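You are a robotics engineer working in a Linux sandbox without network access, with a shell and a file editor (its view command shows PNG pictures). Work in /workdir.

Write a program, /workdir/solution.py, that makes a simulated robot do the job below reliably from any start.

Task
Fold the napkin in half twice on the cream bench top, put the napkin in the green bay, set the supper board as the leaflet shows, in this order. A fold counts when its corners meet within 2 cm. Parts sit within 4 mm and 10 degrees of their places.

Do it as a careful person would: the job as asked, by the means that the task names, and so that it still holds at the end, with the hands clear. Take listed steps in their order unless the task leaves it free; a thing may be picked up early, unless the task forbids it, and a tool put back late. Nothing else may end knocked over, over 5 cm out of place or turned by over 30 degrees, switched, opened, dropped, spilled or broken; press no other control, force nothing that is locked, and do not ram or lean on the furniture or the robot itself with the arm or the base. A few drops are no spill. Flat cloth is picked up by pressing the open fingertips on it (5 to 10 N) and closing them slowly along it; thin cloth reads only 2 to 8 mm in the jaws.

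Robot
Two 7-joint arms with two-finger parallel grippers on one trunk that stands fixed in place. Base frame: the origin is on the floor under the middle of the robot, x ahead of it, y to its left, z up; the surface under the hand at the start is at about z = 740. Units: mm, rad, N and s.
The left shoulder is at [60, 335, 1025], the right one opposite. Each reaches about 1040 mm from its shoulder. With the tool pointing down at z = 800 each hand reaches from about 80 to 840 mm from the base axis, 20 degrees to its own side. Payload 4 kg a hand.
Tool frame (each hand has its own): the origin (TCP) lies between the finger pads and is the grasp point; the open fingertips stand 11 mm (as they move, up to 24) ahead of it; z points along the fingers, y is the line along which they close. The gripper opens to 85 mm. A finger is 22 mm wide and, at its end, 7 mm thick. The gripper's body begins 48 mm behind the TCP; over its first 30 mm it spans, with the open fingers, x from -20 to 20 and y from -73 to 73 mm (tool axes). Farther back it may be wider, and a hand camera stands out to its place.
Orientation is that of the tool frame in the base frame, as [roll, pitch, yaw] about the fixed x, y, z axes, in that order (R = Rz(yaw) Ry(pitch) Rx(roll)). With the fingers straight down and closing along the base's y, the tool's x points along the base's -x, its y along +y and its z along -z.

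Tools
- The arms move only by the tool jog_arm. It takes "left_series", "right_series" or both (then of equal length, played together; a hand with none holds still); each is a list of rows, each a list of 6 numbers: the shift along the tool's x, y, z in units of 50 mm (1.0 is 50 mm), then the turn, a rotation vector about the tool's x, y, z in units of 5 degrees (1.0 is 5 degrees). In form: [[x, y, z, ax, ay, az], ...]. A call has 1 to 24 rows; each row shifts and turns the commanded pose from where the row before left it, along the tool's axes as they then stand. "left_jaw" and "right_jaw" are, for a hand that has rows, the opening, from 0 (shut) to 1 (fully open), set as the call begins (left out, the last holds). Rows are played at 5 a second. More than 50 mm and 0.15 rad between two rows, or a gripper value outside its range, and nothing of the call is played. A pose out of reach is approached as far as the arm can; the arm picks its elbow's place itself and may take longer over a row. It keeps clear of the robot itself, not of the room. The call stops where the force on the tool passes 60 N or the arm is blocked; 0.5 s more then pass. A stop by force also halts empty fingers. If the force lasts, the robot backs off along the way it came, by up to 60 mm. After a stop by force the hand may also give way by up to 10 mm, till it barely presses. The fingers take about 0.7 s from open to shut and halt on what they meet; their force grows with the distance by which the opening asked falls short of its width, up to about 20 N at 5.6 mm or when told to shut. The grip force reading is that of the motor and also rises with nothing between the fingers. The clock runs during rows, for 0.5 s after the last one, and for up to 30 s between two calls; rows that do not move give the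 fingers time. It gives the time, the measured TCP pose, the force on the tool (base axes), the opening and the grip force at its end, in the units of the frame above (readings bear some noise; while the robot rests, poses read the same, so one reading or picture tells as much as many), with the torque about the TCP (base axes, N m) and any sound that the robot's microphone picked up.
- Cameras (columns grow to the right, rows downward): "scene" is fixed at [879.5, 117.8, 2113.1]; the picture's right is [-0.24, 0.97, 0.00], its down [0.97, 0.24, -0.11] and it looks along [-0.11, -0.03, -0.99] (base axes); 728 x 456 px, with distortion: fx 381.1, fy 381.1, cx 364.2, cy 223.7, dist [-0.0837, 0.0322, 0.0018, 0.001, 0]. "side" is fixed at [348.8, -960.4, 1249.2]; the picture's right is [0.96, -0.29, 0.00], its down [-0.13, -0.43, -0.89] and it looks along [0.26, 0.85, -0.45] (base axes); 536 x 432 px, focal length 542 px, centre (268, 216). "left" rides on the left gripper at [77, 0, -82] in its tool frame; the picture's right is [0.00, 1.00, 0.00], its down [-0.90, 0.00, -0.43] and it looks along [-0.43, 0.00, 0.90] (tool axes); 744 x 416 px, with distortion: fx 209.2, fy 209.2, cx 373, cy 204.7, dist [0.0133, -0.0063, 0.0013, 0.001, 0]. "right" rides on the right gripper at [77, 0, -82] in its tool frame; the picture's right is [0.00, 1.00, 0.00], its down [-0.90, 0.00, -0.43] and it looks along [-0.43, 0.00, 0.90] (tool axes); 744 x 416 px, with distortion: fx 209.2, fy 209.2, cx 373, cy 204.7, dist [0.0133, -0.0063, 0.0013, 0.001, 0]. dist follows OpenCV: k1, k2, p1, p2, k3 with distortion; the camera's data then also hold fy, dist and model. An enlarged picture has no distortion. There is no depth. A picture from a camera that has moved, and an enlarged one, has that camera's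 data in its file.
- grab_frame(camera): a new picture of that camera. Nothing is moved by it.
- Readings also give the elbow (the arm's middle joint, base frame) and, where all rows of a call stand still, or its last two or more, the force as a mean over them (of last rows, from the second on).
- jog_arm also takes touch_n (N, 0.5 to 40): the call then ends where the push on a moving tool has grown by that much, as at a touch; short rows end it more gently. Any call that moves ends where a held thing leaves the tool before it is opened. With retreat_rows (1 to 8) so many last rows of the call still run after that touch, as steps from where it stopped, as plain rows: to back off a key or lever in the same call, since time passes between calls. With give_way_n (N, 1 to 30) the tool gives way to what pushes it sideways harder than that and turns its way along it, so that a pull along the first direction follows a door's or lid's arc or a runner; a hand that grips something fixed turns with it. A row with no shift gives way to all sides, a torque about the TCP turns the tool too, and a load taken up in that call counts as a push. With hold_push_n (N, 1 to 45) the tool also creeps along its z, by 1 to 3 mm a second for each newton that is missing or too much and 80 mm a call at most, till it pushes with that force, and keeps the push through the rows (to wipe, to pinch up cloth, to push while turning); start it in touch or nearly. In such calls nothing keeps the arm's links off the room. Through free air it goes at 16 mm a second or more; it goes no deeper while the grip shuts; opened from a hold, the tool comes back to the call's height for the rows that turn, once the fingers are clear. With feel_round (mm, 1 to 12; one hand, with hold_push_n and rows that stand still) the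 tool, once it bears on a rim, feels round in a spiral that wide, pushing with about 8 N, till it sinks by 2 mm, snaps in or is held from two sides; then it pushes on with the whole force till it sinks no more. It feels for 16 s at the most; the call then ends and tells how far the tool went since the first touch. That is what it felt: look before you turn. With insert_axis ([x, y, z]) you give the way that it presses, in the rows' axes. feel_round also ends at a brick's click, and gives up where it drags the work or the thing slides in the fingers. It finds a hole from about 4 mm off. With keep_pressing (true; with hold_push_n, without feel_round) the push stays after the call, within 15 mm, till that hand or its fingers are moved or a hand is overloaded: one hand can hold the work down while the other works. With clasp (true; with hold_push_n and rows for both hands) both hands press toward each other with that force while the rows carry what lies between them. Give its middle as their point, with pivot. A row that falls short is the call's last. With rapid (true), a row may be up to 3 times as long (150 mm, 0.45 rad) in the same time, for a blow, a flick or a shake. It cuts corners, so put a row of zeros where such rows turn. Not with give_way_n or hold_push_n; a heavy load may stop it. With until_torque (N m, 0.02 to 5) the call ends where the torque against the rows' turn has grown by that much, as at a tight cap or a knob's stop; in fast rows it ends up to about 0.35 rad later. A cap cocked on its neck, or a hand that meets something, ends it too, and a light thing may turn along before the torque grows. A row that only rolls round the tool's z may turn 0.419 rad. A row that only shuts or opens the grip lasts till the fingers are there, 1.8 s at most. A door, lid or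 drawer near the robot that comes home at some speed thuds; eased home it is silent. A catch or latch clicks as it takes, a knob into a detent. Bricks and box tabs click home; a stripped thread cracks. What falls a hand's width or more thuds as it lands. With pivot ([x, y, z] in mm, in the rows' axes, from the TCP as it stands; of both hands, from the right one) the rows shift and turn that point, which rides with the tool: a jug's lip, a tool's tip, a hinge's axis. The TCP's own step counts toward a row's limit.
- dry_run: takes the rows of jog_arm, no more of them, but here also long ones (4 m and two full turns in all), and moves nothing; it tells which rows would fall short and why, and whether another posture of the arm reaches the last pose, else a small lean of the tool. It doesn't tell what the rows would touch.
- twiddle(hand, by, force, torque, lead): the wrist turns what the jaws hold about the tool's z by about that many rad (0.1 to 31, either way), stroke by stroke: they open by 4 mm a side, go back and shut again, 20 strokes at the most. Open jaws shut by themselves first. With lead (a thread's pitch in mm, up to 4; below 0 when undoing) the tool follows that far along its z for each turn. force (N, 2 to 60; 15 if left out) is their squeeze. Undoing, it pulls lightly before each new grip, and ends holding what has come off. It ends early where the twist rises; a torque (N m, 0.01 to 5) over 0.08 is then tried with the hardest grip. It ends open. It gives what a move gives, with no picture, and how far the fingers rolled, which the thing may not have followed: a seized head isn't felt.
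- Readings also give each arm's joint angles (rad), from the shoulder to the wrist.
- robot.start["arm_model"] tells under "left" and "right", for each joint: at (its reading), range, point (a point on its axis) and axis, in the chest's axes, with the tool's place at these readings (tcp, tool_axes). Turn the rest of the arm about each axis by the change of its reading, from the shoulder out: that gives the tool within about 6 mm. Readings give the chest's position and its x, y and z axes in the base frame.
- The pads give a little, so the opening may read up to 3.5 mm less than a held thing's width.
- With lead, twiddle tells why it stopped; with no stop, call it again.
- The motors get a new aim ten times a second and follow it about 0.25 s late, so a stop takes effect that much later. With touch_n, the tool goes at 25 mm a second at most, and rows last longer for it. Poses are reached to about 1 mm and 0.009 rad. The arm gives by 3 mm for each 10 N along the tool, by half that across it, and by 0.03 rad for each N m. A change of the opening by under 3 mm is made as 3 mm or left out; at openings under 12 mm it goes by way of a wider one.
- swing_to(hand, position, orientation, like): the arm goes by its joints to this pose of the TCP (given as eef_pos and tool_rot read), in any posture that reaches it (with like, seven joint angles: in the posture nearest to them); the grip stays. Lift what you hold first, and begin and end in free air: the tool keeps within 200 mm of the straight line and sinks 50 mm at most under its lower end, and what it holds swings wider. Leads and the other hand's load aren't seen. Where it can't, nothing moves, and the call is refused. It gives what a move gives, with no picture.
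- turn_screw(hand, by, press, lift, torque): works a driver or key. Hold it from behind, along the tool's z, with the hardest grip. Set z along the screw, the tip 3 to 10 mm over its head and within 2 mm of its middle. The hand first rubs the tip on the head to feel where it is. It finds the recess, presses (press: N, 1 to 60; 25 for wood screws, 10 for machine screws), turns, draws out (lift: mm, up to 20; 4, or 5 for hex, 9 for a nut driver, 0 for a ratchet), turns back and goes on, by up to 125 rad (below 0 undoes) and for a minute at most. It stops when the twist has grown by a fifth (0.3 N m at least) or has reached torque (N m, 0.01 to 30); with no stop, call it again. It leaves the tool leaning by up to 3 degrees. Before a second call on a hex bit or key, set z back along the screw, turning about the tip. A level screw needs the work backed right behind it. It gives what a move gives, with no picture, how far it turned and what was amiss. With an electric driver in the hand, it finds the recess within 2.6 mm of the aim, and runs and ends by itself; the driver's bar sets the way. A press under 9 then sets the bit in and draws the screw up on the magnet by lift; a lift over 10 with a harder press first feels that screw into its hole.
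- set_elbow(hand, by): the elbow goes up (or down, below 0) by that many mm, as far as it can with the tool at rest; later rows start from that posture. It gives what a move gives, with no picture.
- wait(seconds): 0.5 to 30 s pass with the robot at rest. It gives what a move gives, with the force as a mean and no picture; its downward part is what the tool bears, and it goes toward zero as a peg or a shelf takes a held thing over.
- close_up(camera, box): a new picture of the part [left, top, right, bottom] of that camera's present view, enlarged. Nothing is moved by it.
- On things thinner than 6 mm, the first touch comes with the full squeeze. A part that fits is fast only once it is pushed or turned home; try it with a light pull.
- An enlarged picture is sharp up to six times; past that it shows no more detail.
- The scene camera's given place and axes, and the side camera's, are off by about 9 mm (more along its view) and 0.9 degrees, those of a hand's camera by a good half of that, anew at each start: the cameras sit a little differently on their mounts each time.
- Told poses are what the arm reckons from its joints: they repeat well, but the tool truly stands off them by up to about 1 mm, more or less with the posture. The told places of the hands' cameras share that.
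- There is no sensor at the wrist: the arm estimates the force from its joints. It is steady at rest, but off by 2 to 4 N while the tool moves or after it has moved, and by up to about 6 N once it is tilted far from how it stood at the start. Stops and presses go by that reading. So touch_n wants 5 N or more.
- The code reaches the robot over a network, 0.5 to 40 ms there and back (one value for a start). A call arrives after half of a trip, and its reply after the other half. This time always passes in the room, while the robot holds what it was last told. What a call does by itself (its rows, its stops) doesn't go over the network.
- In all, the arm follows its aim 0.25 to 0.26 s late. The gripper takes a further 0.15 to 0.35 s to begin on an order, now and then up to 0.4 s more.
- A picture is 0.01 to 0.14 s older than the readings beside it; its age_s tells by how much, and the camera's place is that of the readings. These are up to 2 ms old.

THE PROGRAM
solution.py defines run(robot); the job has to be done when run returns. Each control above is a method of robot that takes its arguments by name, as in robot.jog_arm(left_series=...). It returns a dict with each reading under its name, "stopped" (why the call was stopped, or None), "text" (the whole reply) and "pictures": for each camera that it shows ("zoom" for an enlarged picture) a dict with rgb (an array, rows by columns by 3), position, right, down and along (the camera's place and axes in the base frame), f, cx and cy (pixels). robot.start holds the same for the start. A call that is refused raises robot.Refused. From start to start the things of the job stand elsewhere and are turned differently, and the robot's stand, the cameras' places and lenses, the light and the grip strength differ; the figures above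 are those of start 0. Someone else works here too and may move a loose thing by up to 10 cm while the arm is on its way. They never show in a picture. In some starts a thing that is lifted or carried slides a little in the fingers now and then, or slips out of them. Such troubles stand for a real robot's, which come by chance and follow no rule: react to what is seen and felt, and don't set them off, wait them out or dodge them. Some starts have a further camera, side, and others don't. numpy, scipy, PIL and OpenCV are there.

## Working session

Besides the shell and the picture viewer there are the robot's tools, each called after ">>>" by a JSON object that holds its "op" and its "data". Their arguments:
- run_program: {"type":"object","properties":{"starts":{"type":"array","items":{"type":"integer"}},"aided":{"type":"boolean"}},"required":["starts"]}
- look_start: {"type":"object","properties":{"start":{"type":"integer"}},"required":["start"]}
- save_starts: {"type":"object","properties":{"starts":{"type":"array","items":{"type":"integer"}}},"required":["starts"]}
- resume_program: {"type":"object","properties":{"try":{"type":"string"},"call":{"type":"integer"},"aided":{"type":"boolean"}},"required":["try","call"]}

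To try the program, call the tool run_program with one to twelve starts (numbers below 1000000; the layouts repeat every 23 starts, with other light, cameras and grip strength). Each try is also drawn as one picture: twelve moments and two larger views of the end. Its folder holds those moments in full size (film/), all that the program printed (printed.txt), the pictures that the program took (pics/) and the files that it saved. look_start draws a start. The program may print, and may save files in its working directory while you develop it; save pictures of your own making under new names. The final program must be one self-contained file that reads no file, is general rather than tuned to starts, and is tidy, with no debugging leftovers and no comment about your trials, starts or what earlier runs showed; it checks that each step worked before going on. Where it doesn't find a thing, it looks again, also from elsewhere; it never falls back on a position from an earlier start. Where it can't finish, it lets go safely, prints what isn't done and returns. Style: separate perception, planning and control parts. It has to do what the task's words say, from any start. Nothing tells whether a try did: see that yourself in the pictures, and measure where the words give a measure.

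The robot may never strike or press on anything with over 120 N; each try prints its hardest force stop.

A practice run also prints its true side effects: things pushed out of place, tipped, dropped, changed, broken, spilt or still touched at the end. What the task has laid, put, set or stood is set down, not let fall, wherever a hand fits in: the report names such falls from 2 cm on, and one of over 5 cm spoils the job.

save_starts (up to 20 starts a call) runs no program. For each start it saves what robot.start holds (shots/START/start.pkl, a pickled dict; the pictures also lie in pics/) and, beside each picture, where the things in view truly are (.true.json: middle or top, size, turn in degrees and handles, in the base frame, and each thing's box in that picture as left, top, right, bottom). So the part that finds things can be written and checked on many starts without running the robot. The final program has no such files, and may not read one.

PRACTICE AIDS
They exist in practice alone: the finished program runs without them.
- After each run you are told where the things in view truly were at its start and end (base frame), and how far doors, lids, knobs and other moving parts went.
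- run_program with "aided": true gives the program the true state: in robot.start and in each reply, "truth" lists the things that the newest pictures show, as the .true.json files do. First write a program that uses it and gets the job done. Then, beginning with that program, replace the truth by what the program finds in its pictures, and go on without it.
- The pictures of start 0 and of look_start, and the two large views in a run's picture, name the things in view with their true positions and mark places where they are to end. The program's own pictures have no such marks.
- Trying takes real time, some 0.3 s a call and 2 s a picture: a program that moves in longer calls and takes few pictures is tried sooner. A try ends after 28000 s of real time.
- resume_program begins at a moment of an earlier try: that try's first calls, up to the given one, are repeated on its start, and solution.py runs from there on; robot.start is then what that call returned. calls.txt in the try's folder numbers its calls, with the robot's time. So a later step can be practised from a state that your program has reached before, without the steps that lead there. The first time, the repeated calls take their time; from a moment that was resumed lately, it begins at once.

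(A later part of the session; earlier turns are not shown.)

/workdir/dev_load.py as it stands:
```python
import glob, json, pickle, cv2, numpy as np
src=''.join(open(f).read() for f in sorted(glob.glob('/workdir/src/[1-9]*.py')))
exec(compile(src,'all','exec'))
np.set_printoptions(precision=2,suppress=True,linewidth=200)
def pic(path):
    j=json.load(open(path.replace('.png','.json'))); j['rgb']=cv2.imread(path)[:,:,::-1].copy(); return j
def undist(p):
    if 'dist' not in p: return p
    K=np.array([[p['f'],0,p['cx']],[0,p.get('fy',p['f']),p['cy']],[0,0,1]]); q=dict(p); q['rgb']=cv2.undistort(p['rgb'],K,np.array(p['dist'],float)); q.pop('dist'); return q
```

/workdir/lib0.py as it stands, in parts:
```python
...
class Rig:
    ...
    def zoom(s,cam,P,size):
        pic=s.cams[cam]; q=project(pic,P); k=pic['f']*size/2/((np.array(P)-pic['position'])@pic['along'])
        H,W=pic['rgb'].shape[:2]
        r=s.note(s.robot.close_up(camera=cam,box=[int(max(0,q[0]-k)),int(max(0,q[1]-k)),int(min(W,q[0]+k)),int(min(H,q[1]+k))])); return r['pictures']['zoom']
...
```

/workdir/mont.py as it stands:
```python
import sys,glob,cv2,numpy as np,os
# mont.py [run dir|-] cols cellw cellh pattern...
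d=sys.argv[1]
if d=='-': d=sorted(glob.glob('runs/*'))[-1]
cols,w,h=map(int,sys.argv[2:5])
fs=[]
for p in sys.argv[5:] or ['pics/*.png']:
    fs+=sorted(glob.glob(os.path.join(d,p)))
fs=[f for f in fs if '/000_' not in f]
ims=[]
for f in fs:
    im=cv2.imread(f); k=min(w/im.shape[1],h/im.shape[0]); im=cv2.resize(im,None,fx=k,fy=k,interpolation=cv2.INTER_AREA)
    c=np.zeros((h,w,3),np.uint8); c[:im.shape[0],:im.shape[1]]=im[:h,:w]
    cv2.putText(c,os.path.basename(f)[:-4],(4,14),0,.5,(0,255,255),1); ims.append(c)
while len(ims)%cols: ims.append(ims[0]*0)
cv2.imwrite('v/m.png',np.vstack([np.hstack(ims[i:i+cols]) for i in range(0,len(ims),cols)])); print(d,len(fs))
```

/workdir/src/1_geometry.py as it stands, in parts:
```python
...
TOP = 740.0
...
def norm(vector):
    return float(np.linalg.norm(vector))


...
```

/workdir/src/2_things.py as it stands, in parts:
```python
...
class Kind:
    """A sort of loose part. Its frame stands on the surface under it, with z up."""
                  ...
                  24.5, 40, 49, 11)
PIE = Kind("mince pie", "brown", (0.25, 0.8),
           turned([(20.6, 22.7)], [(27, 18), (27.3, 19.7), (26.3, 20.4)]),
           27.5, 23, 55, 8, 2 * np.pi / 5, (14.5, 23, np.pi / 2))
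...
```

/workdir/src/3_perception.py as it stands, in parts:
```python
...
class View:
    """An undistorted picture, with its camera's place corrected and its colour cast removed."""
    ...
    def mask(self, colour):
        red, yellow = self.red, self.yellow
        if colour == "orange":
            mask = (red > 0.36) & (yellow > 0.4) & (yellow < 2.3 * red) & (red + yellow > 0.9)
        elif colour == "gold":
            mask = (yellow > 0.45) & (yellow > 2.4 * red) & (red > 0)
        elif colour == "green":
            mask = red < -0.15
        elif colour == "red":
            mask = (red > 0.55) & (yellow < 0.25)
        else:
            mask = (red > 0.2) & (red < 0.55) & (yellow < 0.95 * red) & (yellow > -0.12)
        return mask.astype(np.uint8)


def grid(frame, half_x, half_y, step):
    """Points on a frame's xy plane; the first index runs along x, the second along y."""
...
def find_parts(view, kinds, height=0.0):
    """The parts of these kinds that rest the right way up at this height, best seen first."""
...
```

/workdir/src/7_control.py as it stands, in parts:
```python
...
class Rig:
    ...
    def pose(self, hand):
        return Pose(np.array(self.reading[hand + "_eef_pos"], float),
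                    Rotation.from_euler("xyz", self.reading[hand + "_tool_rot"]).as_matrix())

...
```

>>> {"op": "run_program", "data": {"starts": [1,3,5,7,10,15,20,2,4,6], "aided": true}}

```text
start 1: the program ran to its end; ended at 323 s after 335 calls; force stops 0; side effects: none; picture: runs/036_start1/film.png
truly, at the start (base frame, mm): napkin middle [280.0, 704.0, 754.0], its own corners [[283.0, 758.0, 741.0], [367.0, 730.0, 750.0], [384.0, 621.0, 742.0], [143.0, 700.0, 741.0]], 36% lying open; cream bench top top [573.0, 615.0, 740.0], turned -45.0 degrees; green bay top [545.0, 488.0, 752.0], turned -45.0 degrees; milk bottle middle [797.0, 117.0, 786.0], turned 117.0 degrees; candle holder middle [438.0, 373.0, 757.0], turned 46.0 degrees; clementine middle [485.0, 300.0, 760.0], turned -23.0 degrees; mince pie middle [543.0, 239.0, 751.0], turned -53.0 degrees; mince pie middle [587.0, 159.0, 751.0], turned 54.0 degrees; candle middle [658.0, 185.0, 766.0], turned 51.0 degrees; candle ring middle [358.0, 395.0, 744.0], turned 169.0 degrees; carrot middle [764.0, 202.0, 749.0], turned 40.0 degrees; supper board middle [615.0, 417.0, 753.0], turned -45.0 degrees; candle rest middle [668.0, 117.0, 748.0], turned -45.0 degrees
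truly, at the end (base frame, mm): napkin middle [280.0, 704.0, 754.0], its own corners [[283.0, 758.0, 741.0], [367.0, 730.0, 750.0], [384.0, 621.0, 742.0], [143.0, 700.0, 741.0]], 36% lying open; cream bench top top [573.0, 615.0, 740.0], turned -45.0 degrees; green bay top [545.0, 488.0, 752.0], turned -45.0 degrees; milk bottle middle [698.0, 430.0, 798.0], turned 144.0 degrees; candle holder middle [777.0, 352.0, 769.0], turned 43.0 degrees; clementine middle [714.0, 367.0, 772.0], turned 15.0 degrees; mince pie middle [643.0, 374.0, 763.0], turned -45.0 degrees; mince pie middle [720.0, 296.0, 763.0], turned 27.0 degrees; candle middle [777.0, 352.0, 796.0], turned 66.0 degrees; candle ring middle [776.0, 352.0, 790.0], turned 134.0 degrees; carrot middle [631.0, 285.0, 762.0], turned -45.0 degrees

start 3: the program ran to its end; ended at 304 s after 312 calls; force stops 0; side effects: none; picture: runs/036_start3/film.png
truly, at the start (base frame, mm): napkin middle [642.0, 238.0, 754.0], its own corners [[662.0, 276.0, 741.0], [729.0, 235.0, 741.0], [664.0, 151.0, 741.0], [513.0, 302.0, 741.0]], 36% lying open; cream bench top top [840.0, -20.0, 740.0], turned -90.0 degrees; green bay top [730.0, -90.0, 752.0], turned -90.0 degrees; milk bottle middle [767.0, -539.0, 786.0], turned 11.0 degrees; candle holder middle [565.0, 82.0, 757.0], turned 68.0 degrees; clementine middle [542.0, -185.0, 760.0], turned -102.0 degrees; mince pie middle [561.0, -258.0, 751.0], turned -92.0 degrees; mince pie middle [555.0, -371.0, 751.0], turned -87.0 degrees; candle middle [657.0, -518.0, 766.0], turned 120.0 degrees; candle ring middle [580.0, -13.0, 744.0], turned -16.0 degrees; carrot middle [715.0, -464.0, 749.0], turned 7.0 degrees; candle rest middle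 [555.0, -440.0, 748.0], turned -90.0 degrees; supper board middle [730.0, -190.0, 753.0], turned -90.0 degrees
truly, at the end (base frame, mm): napkin middle [642.0, 238.0, 754.0], its own corners [[662.0, 276.0, 741.0], [729.0, 235.0, 741.0], [664.0, 151.0, 741.0], [513.0, 302.0, 741.0]], 36% lying open; cream bench top top [840.0, -20.0, 740.0], turned -90.0 degrees; green bay top [730.0, -90.0, 752.0], turned -90.0 degrees; milk bottle middle [798.0, -241.0, 798.0], turned 35.0 degrees; candle holder middle [798.0, -351.0, 769.0], turned 13.0 degrees; clementine middle [765.0, -295.0, 772.0], turned -118.0 degrees; mince pie middle [718.0, -239.0, 763.0], turned -162.0 degrees; mince pie middle [719.0, -350.0, 763.0], turned -18.0 degrees; candle middle [797.0, -351.0, 796.0], turned 136.0 degrees; candle ring middle [797.0, -351.0, 790.0], turned -41.0 degrees; carrot middle [653.0, -295.0, 762.0], turned -90.0 degrees; candle rest middle [555.0, -440.0, 748.0], turned -90.0 degrees

start 5: the program ran to its end; ended at 313 s after 323 calls; force stops 0; side effects: none; picture: runs/036_start5/film.png
truly, at the start (base frame, mm): napkin middle [753.0, -354.0, 755.0], its own corners [[804.0, -353.0, 741.0], [780.0, -435.0, 741.0], [687.0, -448.0, 741.0], [738.0, -213.0, 742.0]], 36% lying open; cream bench top top [651.0, -608.0, 740.0], turned -135.0 degrees; green bay top [523.0, -580.0, 752.0], turned -135.0 degrees; milk bottle middle [167.0, -833.0, 786.0], turned 16.0 degrees; candle holder middle [401.0, -449.0, 757.0], turned -133.0 degrees; clementine middle [351.0, -497.0, 760.0], turned -149.0 degrees; mince pie middle [269.0, -593.0, 751.0], turned -19.0 degrees; mince pie middle [109.0, -776.0, 751.0], turned 119.0 degrees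; candle middle [243.0, -671.0, 766.0], turned 54.0 degrees; candle ring middle [484.0, -370.0, 744.0], turned 135.0 degrees; carrot middle [304.0, -891.0, 749.0], turned -49.0 degrees; candle rest middle [152.0, -704.0, 748.0], turned -135.0 degrees
truly, at the end (base frame, mm): napkin middle [753.0, -354.0, 755.0], its own corners [[804.0, -353.0, 741.0], [780.0, -435.0, 741.0], [687.0, -448.0, 741.0], [738.0, -213.0, 742.0]], 36% lying open; cream bench top top [651.0, -608.0, 740.0], turned -135.0 degrees; green bay top [523.0, -580.0, 752.0], turned -135.0 degrees; milk bottle middle [465.0, -735.0, 798.0], turned 49.0 degrees; candle holder middle [387.0, -811.0, 769.0], turned -178.0 degrees; clementine middle [403.0, -749.0, 772.0], turned 166.0 degrees; mince pie middle [409.0, -677.0, 763.0], turned -63.0 degrees; mince pie middle [331.0, -755.0, 763.0], turned 153.0 degrees; candle middle [387.0, -811.0, 796.0], turned 57.0 degrees; candle ring middle [386.0, -810.0, 790.0], turned 105.0 degrees; carrot middle [324.0, -670.0, 761.0], turned -135.0 degrees; supper board middle [453.0, -651.0, 753.0], turned -135.0 degrees; candle rest middle [152.0, -704.0, 748.0], turned -135.0 degrees

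start 7: the program ran to its end; ended at 335 s after 329 calls; force stops 0; side effects: none; picture: runs/036_start7/film.png
truly, at the start (base frame, mm): napkin middle [649.0, 192.0, 755.0], its own corners [[659.0, 237.0, 741.0], [735.0, 202.0, 746.0], [721.0, 75.0, 745.0], [511.0, 228.0, 741.0]], 37% lying open; cream bench top top [840.0, -70.0, 740.0], turned -90.0 degrees; green bay top [730.0, -140.0, 752.0], turned -90.0 degrees; milk bottle middle [568.0, -401.0, 786.0], turned -45.0 degrees; candle holder middle [524.0, -99.0, 757.0], turned -80.0 degrees; clementine middle [558.0, -193.0, 760.0], turned 37.0 degrees; mince pie middle [568.0, -293.0, 751.0], turned -105.0 degrees; mince pie middle [590.0, -588.0, 751.0], turned 111.0 degrees; candle middle [855.0, -500.0, 766.0], turned 33.0 degrees; candle ring middle [570.0, -35.0, 744.0], turned -85.0 degrees; carrot middle [712.0, -516.0, 749.0], turned -10.0 degrees; candle rest middle [555.0, -490.0, 748.0], turned -90.0 degrees; supper board middle [730.0, -240.0, 753.0], turned -90.0 degrees
truly, at the end (base frame, mm): napkin middle [649.0, 192.0, 755.0], its own corners [[659.0, 237.0, 741.0], [735.0, 202.0, 746.0], [721.0, 75.0, 745.0], [511.0, 228.0, 741.0]], 37% lying open; cream bench top top [840.0, -70.0, 740.0], turned -90.0 degrees; green bay top [730.0, -140.0, 752.0], turned -90.0 degrees; milk bottle middle [798.0, -291.0, 798.0], turned -45.0 degrees; candle holder middle [798.0, -401.0, 769.0], turned -122.0 degrees; clementine middle [765.0, -345.0, 772.0], turned 18.0 degrees; mince pie middle [718.0, -290.0, 763.0], turned -162.0 degrees; mince pie middle [717.0, -400.0, 763.0], turned 126.0 degrees; candle middle [798.0, -401.0, 796.0], turned 33.0 degrees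; candle ring middle [798.0, -401.0, 790.0], turned -155.0 degrees; carrot middle [651.0, -345.0, 761.0], turned -90.0 degrees; candle rest middle [555.0, -490.0, 748.0], turned -90.0 degrees

start 10: the program ran to its end; ended at 375 s after 315 calls; force stops 0; side effects: none; picture: runs/036_start10/film.png
truly, at the start (base frame, mm): napkin middle [674.0, 239.0, 755.0], its own corners [[711.0, 274.0, 741.0], [757.0, 208.0, 752.0], [683.0, 139.0, 741.0], [564.0, 319.0, 741.0]], 35% lying open; cream bench top top [840.0, 30.0, 740.0], turned -90.0 degrees; green bay top [762.0, -252.0, 752.0], turned 93.0 degrees; milk bottle middle [644.0, -483.0, 786.0], turned -134.0 degrees; candle holder middle [562.0, -15.0, 757.0], turned -120.0 degrees; clementine middle [575.0, -113.0, 760.0], turned -84.0 degrees; mince pie middle [586.0, -213.0, 751.0], turned -72.0 degrees; mince pie middle [574.0, -307.0, 751.0], turned -66.0 degrees; candle middle [839.0, -455.0, 766.0], turned 6.0 degrees; candle ring middle [534.0, 66.0, 744.0], turned 114.0 degrees; carrot middle [667.0, -416.0, 749.0], turned -1.0 degrees; candle rest middle [555.0, -390.0, 748.0], turned -90.0 degrees
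truly, at the end (base frame, mm): napkin middle [674.0, 239.0, 755.0], its own corners [[711.0, 274.0, 741.0], [757.0, 208.0, 752.0], [683.0, 139.0, 741.0], [564.0, 319.0, 741.0]], 35% lying open; cream bench top top [840.0, 30.0, 740.0], turned -90.0 degrees; green bay top [759.0, -258.0, 752.0], turned 94.0 degrees; milk bottle middle [682.0, -113.0, 801.0], turned -100.0 degrees; candle holder middle [674.0, -3.0, 769.0], turned -86.0 degrees; clementine middle [710.0, -56.0, 772.0], turned -86.0 degrees; mince pie middle [761.0, -108.0, 763.0], turned -123.0 degrees; mince pie middle [754.0, 2.0, 763.0], turned -53.0 degrees; candle middle [674.0, -3.0, 796.0], turned 38.0 degrees; candle ring middle [675.0, -4.0, 790.0], turned 95.0 degrees; carrot middle [823.0, -48.0, 762.0], turned 94.0 degrees

start 15: the program ran to its end; ended at 418 s after 342 calls; force stops 0; side effects: none; picture: runs/036_start15/film.png
truly, at the start (base frame, mm): napkin middle [678.0, 380.0, 755.0], its own corners [[689.0, 426.0, 741.0], [766.0, 390.0, 741.0], [739.0, 265.0, 741.0], [550.0, 437.0, 741.0]], 35% lying open; cream bench top top [840.0, 130.0, 740.0], turned -90.0 degrees; green bay top [739.0, -119.0, 752.0], turned 85.0 degrees; milk bottle middle [865.0, -383.0, 786.0], turned -39.0 degrees; candle holder middle [581.0, 87.0, 757.0], turned -80.0 degrees; clementine middle [540.0, -89.0, 760.0], turned -168.0 degrees; mince pie middle [696.0, -371.0, 751.0], turned 137.0 degrees; mince pie middle [575.0, -176.0, 751.0], turned -79.0 degrees; candle middle [511.0, -29.0, 766.0], turned -147.0 degrees; candle ring middle [562.0, 232.0, 744.0], turned -71.0 degrees; carrot middle [727.0, -264.0, 749.0], turned 0.0 degrees; candle rest middle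 [555.0, -290.0, 748.0], turned -90.0 degrees; supper board middle [748.0, -19.0, 753.0], turned 85.0 degrees
truly, at the end (base frame, mm): napkin middle [678.0, 380.0, 755.0], its own corners [[689.0, 426.0, 741.0], [766.0, 390.0, 741.0], [739.0, 265.0, 741.0], [550.0, 437.0, 741.0]], 35% lying open; cream bench top top [840.0, 130.0, 740.0], turned -90.0 degrees; green bay top [738.0, -124.0, 752.0], turned 85.0 degrees; milk bottle middle [682.0, 32.0, 801.0], turned 3.0 degrees; candle holder middle [692.0, 140.0, 769.0], turned -71.0 degrees; clementine middle [720.0, 84.0, 772.0], turned -154.0 degrees; mince pie middle [772.0, 135.0, 763.0], turned 158.0 degrees; mince pie middle [763.0, 25.0, 763.0], turned -131.0 degrees; candle middle [692.0, 140.0, 796.0], turned -129.0 degrees; candle ring middle [693.0, 140.0, 790.0], turned -96.0 degrees; carrot middle [837.0, 75.0, 762.0], turned 87.0 degrees

start 20: the program ran to its end; ended at 151 s after 141 calls; force stops 0; side effects: none; picture: runs/036_start20/film.png
truly, at the start (base frame, mm): napkin middle [271.0, 755.0, 755.0], its own corners [[268.0, 787.0, 741.0], [343.0, 790.0, 741.0], [352.0, 726.0, 741.0], [134.0, 715.0, 741.0]], 34% lying open; cream bench top top [538.0, 650.0, 740.0], turned -45.0 degrees; green bay top [509.0, 523.0, 752.0], turned -45.0 degrees; milk bottle middle [853.0, 280.0, 786.0], turned -74.0 degrees; candle holder middle [394.0, 418.0, 757.0], turned -51.0 degrees; clementine middle [457.0, 303.0, 760.0], turned -57.0 degrees; mince pie middle [801.0, 138.0, 751.0], turned -145.0 degrees; mince pie middle [539.0, 239.0, 751.0], turned -28.0 degrees; candle middle [716.0, 117.0, 766.0], turned 134.0 degrees; candle ring middle [382.0, 347.0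, 744.0], turned -43.0 degrees; carrot middle [766.0, 202.0, 749.0], turned 48.0 degrees; supper board middle [580.0, 452.0, 753.0], turned -45.0 degrees; candle rest middle [633.0, 152.0, 748.0], turned -45.0 degrees
truly, at the end (base frame, mm): napkin middle [271.0, 755.0, 755.0], its own corners [[268.0, 787.0, 741.0], [343.0, 790.0, 741.0], [352.0, 726.0, 741.0], [134.0, 715.0, 741.0]], 34% lying open; cream bench top top [538.0, 650.0, 740.0], turned -45.0 degrees; green bay top [509.0, 523.0, 752.0], turned -45.0 degrees; milk bottle middle [853.0, 280.0, 786.0], turned -74.0 degrees; candle holder middle [394.0, 418.0, 757.0], turned -51.0 degrees; clementine middle [679.0, 403.0, 772.0], turned -42.0 degrees; mince pie middle [801.0, 138.0, 751.0], turned -145.0 degrees; mince pie middle [539.0, 239.0, 751.0], turned -28.0 degrees; candle middle [716.0, 117.0, 766.0], turned 134.0 degrees; candle ring middle [382.0, 347.0, 744.0], turned -43.0 degrees; carrot middle [766.0, 202.0, 749.0], turned 48.0 degrees
the mince pie could not be set in its place

start 2: the program ran to its end; ended at 326 s after 326 calls; force stops 0; side effects: none; picture: runs/036_start2/film.png
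truly, at the start (base frame, mm): napkin middle [653.0, 288.0, 755.0], its own corners [[676.0, 315.0, 741.0], [737.0, 261.0, 741.0], [672.0, 187.0, 741.0], [540.0, 365.0, 741.0]], 32% lying open; cream bench top top [840.0, 30.0, 740.0], turned -90.0 degrees; green bay top [730.0, -40.0, 752.0], turned -90.0 degrees; milk bottle middle [766.0, -468.0, 786.0], turned -176.0 degrees; candle holder middle [545.0, -58.0, 757.0], turned -55.0 degrees; clementine middle [576.0, 104.0, 760.0], turned 109.0 degrees; mince pie middle [565.0, -148.0, 751.0], turned -52.0 degrees; mince pie middle [569.0, -241.0, 751.0], turned -81.0 degrees; candle middle [594.0, -491.0, 766.0], turned 140.0 degrees; candle ring middle [688.0, 112.0, 744.0], turned -69.0 degrees; carrot middle [694.0, -386.0, 749.0], turned -1.0 degrees; candle rest middle [555.0, -390.0, 748.0], turned -90.0 degrees; supper board middle [730.0, -140.0, 753.0], turned -90.0 degrees
truly, at the end (base frame, mm): napkin middle [653.0, 288.0, 755.0], its own corners [[676.0, 315.0, 741.0], [737.0, 261.0, 741.0], [672.0, 187.0, 741.0], [540.0, 365.0, 741.0]], 32% lying open; cream bench top top [840.0, 30.0, 740.0], turned -90.0 degrees; green bay top [730.0, -40.0, 752.0], turned -90.0 degrees; milk bottle middle [798.0, -191.0, 798.0], turned -157.0 degrees; candle holder middle [798.0, -301.0, 769.0], turned -58.0 degrees; clementine middle [765.0, -245.0, 772.0], turned 72.0 degrees; mince pie middle [718.0, -300.0, 763.0], turned -90.0 degrees; mince pie middle [718.0, -190.0, 763.0], turned -162.0 degrees; candle middle [798.0, -302.0, 796.0], turned 157.0 degrees; candle ring middle [798.0, -302.0, 790.0], turned -88.0 degrees; carrot middle [652.0, -244.0, 761.0], turned -89.0 degrees

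start 4: the program ran to its end; ended at 166 s after 142 calls; force stops 0; side effects: sb pie0 broken; picture: runs/036_start4/film.png
truly, at the start (base frame, mm): napkin middle [659.0, 286.0, 753.0], its own corners [[683.0, 293.0, 741.0], [741.0, 230.0, 741.0], [621.0, 135.0, 741.0], [571.0, 405.0, 741.0]], 40% lying open; cream bench top top [840.0, -20.0, 740.0], turned -90.0 degrees; green bay top [730.0, -90.0, 752.0], turned -90.0 degrees; milk bottle middle [618.0, -532.0, 786.0], turned -59.0 degrees; candle holder middle [546.0, -121.0, 757.0], turned -148.0 degrees; clementine middle [573.0, -230.0, 760.0], turned -22.0 degrees; mince pie middle [575.0, 68.0, 751.0], turned -61.0 degrees; mince pie middle [839.0, -514.0, 751.0], turned -5.0 degrees; candle middle [512.0, -244.0, 766.0], turned -45.0 degrees; candle ring middle [676.0, 72.0, 744.0], turned -100.0 degrees; carrot middle [679.0, -455.0, 749.0], turned -15.0 degrees; candle rest middle [555.0, -440.0, 748.0], turned -90.0 degrees; supper board middle [730.0, -190.0, 753.0], turned -90.0 degrees
truly, at the end (base frame, mm): napkin middle [659.0, 286.0, 753.0], its own corners [[683.0, 293.0, 741.0], [741.0, 230.0, 741.0], [621.0, 135.0, 741.0], [571.0, 405.0, 741.0]], 40% lying open; cream bench top top [840.0, -20.0, 740.0], turned -90.0 degrees; green bay top [730.0, -90.0, 752.0], turned -90.0 degrees; milk bottle middle [618.0, -532.0, 786.0], turned -59.0 degrees; candle holder middle [546.0, -121.0, 757.0], turned -148.0 degrees; clementine middle [765.0, -295.0, 772.0], turned -28.0 degrees; mince pie middle [718.0, -240.0, 763.0], turned -162.0 degrees; mince pie middle [839.0, -514.0, 751.0], turned -5.0 degrees; candle middle [512.0, -244.0, 766.0], turned -45.0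 degrees; candle ring middle [676.0, 72.0, 744.0], turned -100.0 degrees; carrot middle [679.0, -455.0, 749.0], turned -15.0 degrees; candle rest middle [555.0, -440.0, 748.0], turned -90.0 degrees
the mince pie was not found

start 6: the program ran to its end; ended at 363 s after 352 calls; force stops 0; side effects: sb pie0 broken; sb pie1 broken; picture: runs/036_start6/film.png
truly, at the start (base frame, mm): napkin middle [654.0, 384.0, 755.0], its own corners [[666.0, 423.0, 741.0], [736.0, 400.0, 748.0], [720.0, 277.0, 742.0], [533.0, 435.0, 741.0]], 34% lying open; cream bench top top [840.0, 130.0, 740.0], turned -90.0 degrees; green bay top [730.0, 60.0, 752.0], turned -90.0 degrees; milk bottle middle [773.0, -344.0, 786.0], turned 29.0 degrees; candle holder middle [575.0, 221.0, 757.0], turned -179.0 degrees; clementine middle [559.0, -67.0, 760.0], turned -16.0 degrees; mince pie middle [558.0, -204.0, 751.0], turned 167.0 degrees; mince pie middle [630.0, -401.0, 751.0], turned -57.0 degrees; candle middle [594.0, -136.0, 766.0], turned -63.0 degrees; candle ring middle [549.0, 19.0, 744.0], turned 142.0 degrees; carrot middle [648.0, -315.0, 749.0], turned -11.0 degrees; candle rest middle [555.0, -290.0, 748.0], turned -90.0 degrees; supper board middle [730.0, -40.0, 753.0], turned -90.0 degrees
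truly, at the end (base frame, mm): napkin middle [654.0, 384.0, 755.0], its own corners [[666.0, 423.0, 741.0], [736.0, 400.0, 748.0], [720.0, 277.0, 742.0], [533.0, 435.0, 741.0]], 34% lying open; cream bench top top [840.0, 130.0, 740.0], turned -90.0 degrees; green bay top [730.0, 60.0, 752.0], turned -90.0 degrees; milk bottle middle [798.0, -90.0, 798.0], turned 47.0 degrees; candle holder middle [798.0, -200.0, 769.0], turned 121.0 degrees; clementine middle [765.0, -145.0, 772.0], turned -22.0 degrees; mince pie middle [719.0, -90.0, 763.0], turned -162.0 degrees; mince pie middle [718.0, -201.0, 763.0], turned -18.0 degrees; candle middle [798.0, -201.0, 796.0], turned -70.0 degrees; candle ring middle [798.0, -201.0, 790.0], turned 151.0 degrees; carrot middle [652.0, -145.0, 761.0], turned -90.0 degrees
```

```bash
cd /workdir/runs && for s in 4 6 0 3 2; do echo "== $s"; grep -A7 'approach mince' 036_start$s/log.txt 2>/dev/null| grep -E 'hold|STOP|failed|gap' | cut -c1-100; done; echo == 20; tail -n +8 036_start20/log.txt | cut -c1-150 | head -30; for s in 10 15; do echo == $s; grep -E 'STOP|felt|failed|None|gap' 036_start$s/log.txt | cut -c1-250; done
```

```text
== 4
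   STOP 94 row 4 (right hand): the held thing left the tool; the commanded pose is now the measured 
   STOP 95 row 2 (right hand): the held thing left the tool; the commanded pose is now the measured 
   STOP 97 row 2 (right hand): the held thing left the tool; the commanded pose is now the measured 
   STOP 98 row 2 (right hand): the held thing left the tool; the commanded pose is now the measured 
   STOP 99 row 2 (right hand): the held thing left the tool; the commanded pose is now the measured 
  hold 45.8 [ 0.3 -1.5 -0. ] 0.97
== 6
   STOP 89 row 4 (right hand): the held thing left the tool; the commanded pose is now the measured 
  hold 45.6 [ 0.  -0.3 -0. ] 0.95
  gap [ 0.5  0.  -0.8] [-0.5, -0.1, 3.6]
  pick failed False 67.5 None
  pick failed False 67.5 None
   STOP 145 row 4 (right hand): the held thing left the tool; the commanded pose is now the measured
  hold 45.6 [ 0.4 -0.3 -0. ] 0.93
  gap [ 0.4 -0.8  0.3] [0.0, 0.5, 2.6]
== 0
== 3
  hold 47.3 [ 0.6 -0.3 -0. ] 0.74
  gap [0.3 0.1 0. ] [-0.1, -0.9, 3.8]
  hold 47.3 [ 0.1 -0.4  0. ] 0.93
  gap [ 0.4 -0.1 -0.1] [-1.1, -0.1, 3.3]
== 2
  hold 47.1 [ 0.4 -0.4 -0. ] 0.97
  gap [-0.2  0.4 -1.1] [-0.7, 0.3, 3.3]
  hold 47.1 [ 0.3 -0.6  0. ] 0.9
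  gap [ 0.5 -0.3 -0.1] [0.6, 0.1, 3.0]
== 20
  approach mince pie left (array([ 0.6, -0.1,  0. ]), 1.0)
  pick failed False 67.2 None
  approach mince pie left (array([0.1, 0.2, 0. ]), 1.0)
  pick failed False 67.2 None
  approach mince pie left (array([-0.1,  0.2,  0. ]), 1.0)
  pick failed False 67.2 None
  approach mince pie left (array([0. , 0.1, 0. ]), 1.0)
  pick failed False 67.2 None
  approach mince pie left (array([-0.1, -0.5,  0. ]), 1.0)
  pick failed False 67.2 None
== 10
  gap [-0.5 -0.1 -0.4] [2.0, 0.5, 2.5]
  gap [ 0.3 -0.  -0.7] [1.7, 1.2, 3.8]
   STOP 124 row 2 (right hand): the held thing left the tool; the commanded pose is now the measured one
  gap [0.6 0.2 0.1] [1.3, 0.8, 4.4]
  gap [ 0.6 -0.3  2.5] [2.6, 1.3, 2.1]
  gap [-0.1  0.   5.1] [1.1, -0.9, 0.2]
  felt [-6.2 -5.8 -0.7] time: 232.9
  gap [ 0.1 -0.2 15.4] [-0.3, 2.3, 0.9]
  felt [ 1.  -0.9 -0.3] time: 289.4
  gap [ 0.5 -0.5 -0.1] [-0.1, 0.7, 3.5]
  gap [0.5 0.5 5.2] [1.0, 2.1, 2.4]
  felt [ 1.2 -3.   4.4] time: 365.1
milk bottle 370.1 True None
== 15
  pick failed False 61.1 None
  approach clementine left None
  gap [ 0.5 -0.1  0.3] [-1.4, -0.8, 0.9]
clementine 146.1 True None
  gap [ 0.3  0.1 -0.1] [0.2, -1.8, 0.5]
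  gap [ 0.6  0.3 -0.1] [1.0, -0.9, -2.5]
  gap [-0.8 -0.1  0.5] [-0.7, -2.0, -3.5]
  gap [ 0.4 -0.3  5.1] [0.4, -0.2, 0.4]
   STOP 235 row 3 (left hand): it sank and bears again, or is held from two sides; the commanded pose is now th
  felt [-4.1 -6.3 -0.7] time: 291.8
  gap [0.7 0.4 0.1] [-1.4, -2.3, 3.2]
  gap [ 0.6  0.4 -0.1] [-1.6, -2.4, 0.3]
  gap [-0.4  0.6  7.2] [-0.2, 0.1, -2.7]
  felt [-0.2 -1.   5.7] time: 407.4
milk bottle 412.7 True None
```

```bash
cd /workdir/runs && for s in 1 2 3 5 6 7 4; do echo == $s; grep -E 'STOP|felt|failed|None' 036_start$s/log.txt | grep -v 'held thing left' | cut -c1-200; done; grep -h held 036_*/log.txt | python -c "
import sys,re,numpy as np
for l in sys.stdin:
    if 'STOP' in l: continue
    v=[float(x) for x in re.findall(r'-?\d+\.?\d*',l)]
    if np.linalg.norm(v[1:4])>1.3 or np.linalg.norm(v[4:7])>2.5 or v[7]<.6: print(l.strip())
"
```

```text
== 1
  approach clementine left None
  pick failed False 67.2 None
carrot 192.9 True None
  pick failed True 43.9 [ 0.5 -0.6 10.7]
== 2
candle holder 195.3 False None
== 3
  pick failed False 61.2 None
  approach clementine right None
== 5
  pick failed False 66.8 None
  pick failed False 66.8 None
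  approach mince pie right None
== 6
  pick failed False 67.5 None
  pick failed False 67.5 None
  pick failed False 44.8 None
  approach candle ring right None
== 7
  pick failed False 44.0 None
  approach milk bottle right None
== 4
held 46.5 [-1.2  0.3  0.8] [-0. -0.  0.] 0.9
held 21.2 [-0.8  0.5  1. ] [ 0.  -0.9 -0. ] 0.83
held 21.2 [ 1.5  0.4 -2.8] [-0.   2.6  0. ] 0.8
held 47.2 [-1.3 -0.2  3.2] [-0.   0.2  0. ] 0.98
held 46.8 [-0.6  0.2  1.7] [ 0.  -0.6 -0. ] 0.97
held 20.9 [ 1.   0.6 -2.1] [0.  1.8 0. ] 0.9
held 30.9 [ 1.9  0.1 -1.8] [-0.  -0.6  0. ] 0.72
held 47.1 [ 0.8  0.2 -1.2] [-0. -0.  0.] 0.92
held 47.1 [-0.2  0.2  1.4] [ 0.  -0.3 -0. ] 0.97
held 20.9 [ 0.7  0.  -1.8] [-0.   1.8 -0. ] 0.85
held 13.7 [-6.2  0.6  7.9] [-0.   2.4  0. ] 0.24
held 30.8 [-0.8 -0.2  3.6] [ 0.  -0.6 -0. ] 0.73
held 47.3 [ 1.  -0.1 -0.9] [ 0.  0. -0.] 0.87
held 20.3 [-0.1  0.4 -2.9] [0. 3. 0.] 0.85
held 46.9 [ 1.1  0.4 -1.6] [ 0. -0.  0.] 0.75
held 20.8 [ 1.4 -0.1 -1.6] [ 0.   1.3 -0. ] 0.82
held 20.8 [ 0.7  0.4 -1.6] [-0.   1.5  0. ] 0.88
held 46.9 [-1.2  0.1  0.8] [ 0. -0. -0.] 0.87
held 46.9 [ 1.2 -0.6 -0.6] [-0.  0.  0.] 0.73
held 20.9 [ 1.2 -0.5 -2.4] [ 0.   1.8 -0. ] 0.8
```

```bash
cd /workdir && ls runs/036_start20/pics/*.png | tail -3; ls runs/036_start4/pics/*.png | tail -8 | tr '\n' ' '; mkdir -p /tmp/a; rm -f /tmp/a/*; i=0; for f in $(ls runs/036_start20/pics/*.png | tail -2) $(ls runs/036_start4/pics/*.png | tail -7); do i=$((i+1)); cp $f /tmp/a/$i.png; done; python mont.py /tmp/a 3 500 280 '*.png'
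```

```text
runs/036_start20/pics/152_zoom.png
runs/036_start20/pics/153_zoom.png
runs/036_start20/pics/157_zoom.png
runs/036_start4/pics/142_zoom.png runs/036_start4/pics/145_zoom.png runs/036_start4/pics/148_zoom.png runs/036_start4/pics/152_zoom.png runs/036_start4/pics/155_zoom.png runs/036_start4/pics/159_zoom.png runs/036_start4/pics/162_zoom.png runs/036_start4/pics/165_zoom.png /tmp/a 9
```

View /workdir/v/m.png

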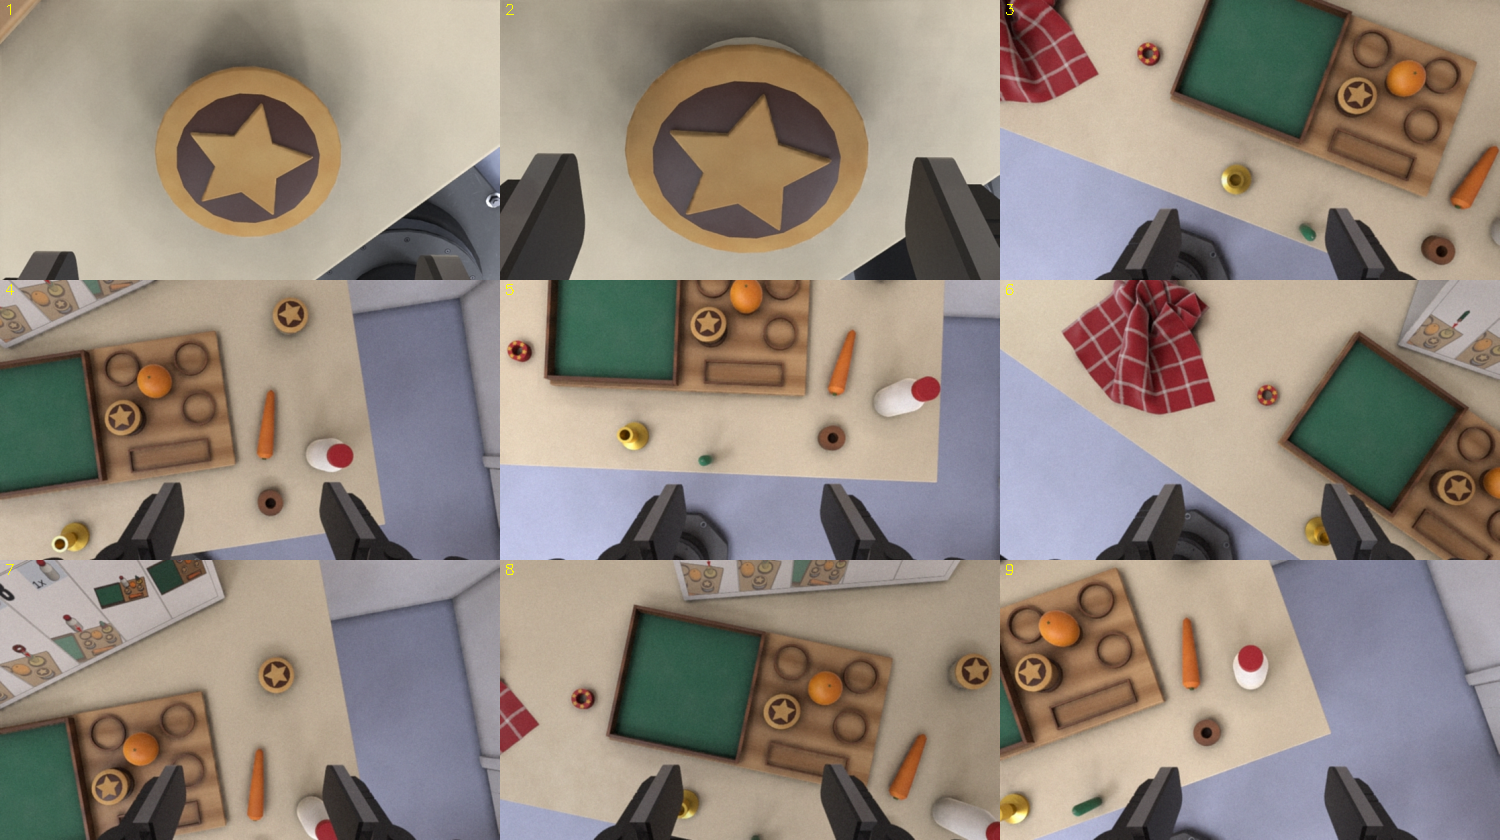

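```bash
cd /workdir && python - <<'E'
p='src/3_perception.py'; s=open(p).read()
s=s.replace('''            mask = (red > 0.55) & (yellow < 0.25)
''','''            mask = (red > 0.55) & (yellow < 0.25)
        elif colour == "filling":
            size = int(17 * self.f / (self.eye.p[2] - TOP - 20)) | 1
            crust, shine = (cv2.morphologyEx(image, cv2.MORPH_CLOSE, np.ones((size, size), np.uint8))
                            for image in (yellow, self.light))
            mask = (crust > 0.33) & (yellow < 0.55 * crust) & (self.light < shine - 0.15) & (red > 0) & (red < 0.6)
''')
open(p,'w').write(s)
p='src/2_things.py'; s=open(p).read()
s=s.replace('PIE = Kind("mince pie", "brown"','PIE = Kind("mince pie", "filling"')
open(p,'w').write(s)
E
cat > t13.py <<'E'
from dev_load import *
import sys
fs=['runs/036_start20/pics/157_zoom.png','runs/036_start4/pics/145_zoom.png','runs/036_start4/pics/155_zoom.png','runs/033_start0/pics/118_zoom.png']+sorted(glob.glob('runs/036_start6/pics/*zoom.png'))[18:40:3]
ims=[]
for f in fs:
    v=View(pic(f),np.zeros(6),(0,0)); m=v.mask('filling')
    im=v.rgb[:,:,::-1].astype(np.uint8).copy(); im[m>0]=(255,255,0); ims.append(cv2.resize(im,(372,208)))
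    print(f[5:],[(p.pose.p.round(),round(p.support,2)) for p in find_parts(v,[PIE])])
cv2.imwrite('v/m.png',np.vstack([np.hstack(ims[i:i+4]) for i in (0,4,8)]))
E
python t13.py
```

```text
036_start20/pics/157_zoom.png [(array([542., 241., 740.]), np.float64(0.47))]
036_start4/pics/145_zoom.png []
036_start4/pics/155_zoom.png []
033_start0/pics/118_zoom.png [(array([ 565., -105.,  740.]), np.float64(0.72))]
036_start6/pics/080_zoom.png []
036_start6/pics/096_zoom.png [(array([ 556., -204.,  740.]), np.float64(0.87))]
036_start6/pics/109_zoom.png [(array([ 556., -204.,  740.]), np.float64(0.44))]
036_start6/pics/119_zoom.png []
036_start6/pics/133_zoom.png [(array([ 630., -399.,  740.]), np.float64(0.51))]
036_start6/pics/146_zoom.png [(array([ 630., -399.,  740.]), np.float64(0.52))]
036_start6/pics/159_zoom.png [(array([ 630., -399.,  740.]), np.float64(0.52))]
036_start6/pics/175_zoom.png []
```

View /workdir/v/m.png

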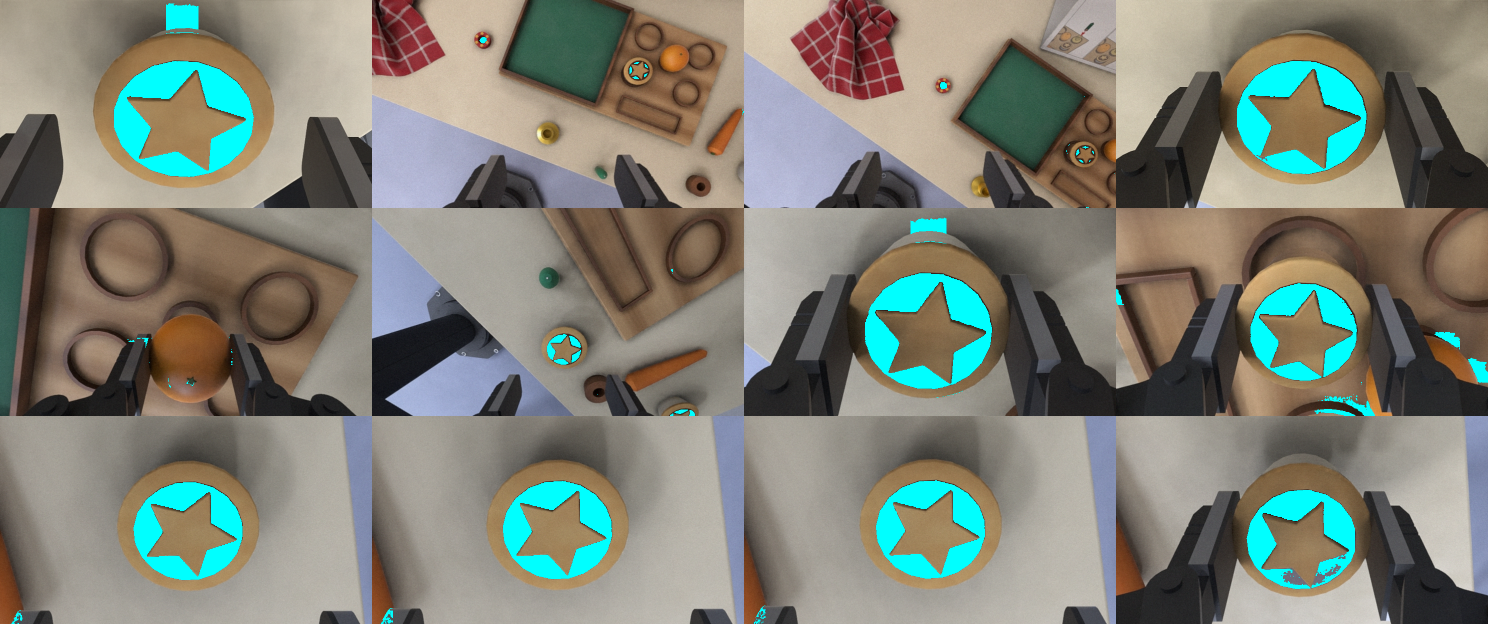

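```bash
cd /workdir && cat runs/036_start4/pics/145_zoom.json | cut -c1-500; ls runs/036_start4/pics/*.png | head -16 | xargs -n1 basename | tr '\n' ' '; cat tru.py
```

```text
{"position": [566.7, -137.1, 1137.6], "right": [0.3613, -0.9324, -0.0026], "down": [-0.9324, -0.3613, 0.0046], "along": [-0.0052, 0.0008, -1.0], "f": 383.1, "cx": 372.2, "cy": 253.9, "age_s": 0.04}
000_left.png 000_right.png 000_scene.png 000_side.png 007_zoom.png 011_zoom.png 014_zoom.png 018_zoom.png 022_zoom.png 027_zoom.png 030_zoom.png 034_zoom.png 038_zoom.png 041_zoom.png 045_zoom.png 048_zoom.png import json,glob,pickle,sys
def things(s):
    d={}
    out=[]
    for f in sorted(glob.glob(f'shots/{s}/pics/*.true.json')):
        for t in json.load(open(f))['things']:
            k=(t['name'],tuple(t.get('centre',t.get('top'))))
            if k not in d: d[k]=t
    return list(d.values())
if __name__=='__main__':
  for s in range(30):
    st=pickle.load(open(f'shots/{s}/start.pkl','rb'))
    T=things(s)
    print(s,list(st['pictures']),st['left_eef_pos'],st['right_eef_pos'],st['chest position'],[round(x) for x in st['pictures']['scene']['position']])
    print('   ','; '.join(f"{t['name']} {[int(x) for x in t.get('centre',t.get('top'))]}"+(f" y{int(t['yaw'])}" if t['name'] in('supper board','carrot','cream bench top') else '')+(f" open{t['lies_open']}" if t['name']=='napkin' else '')  for t in sorted(T,key=lambda t:t['name'])))
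```

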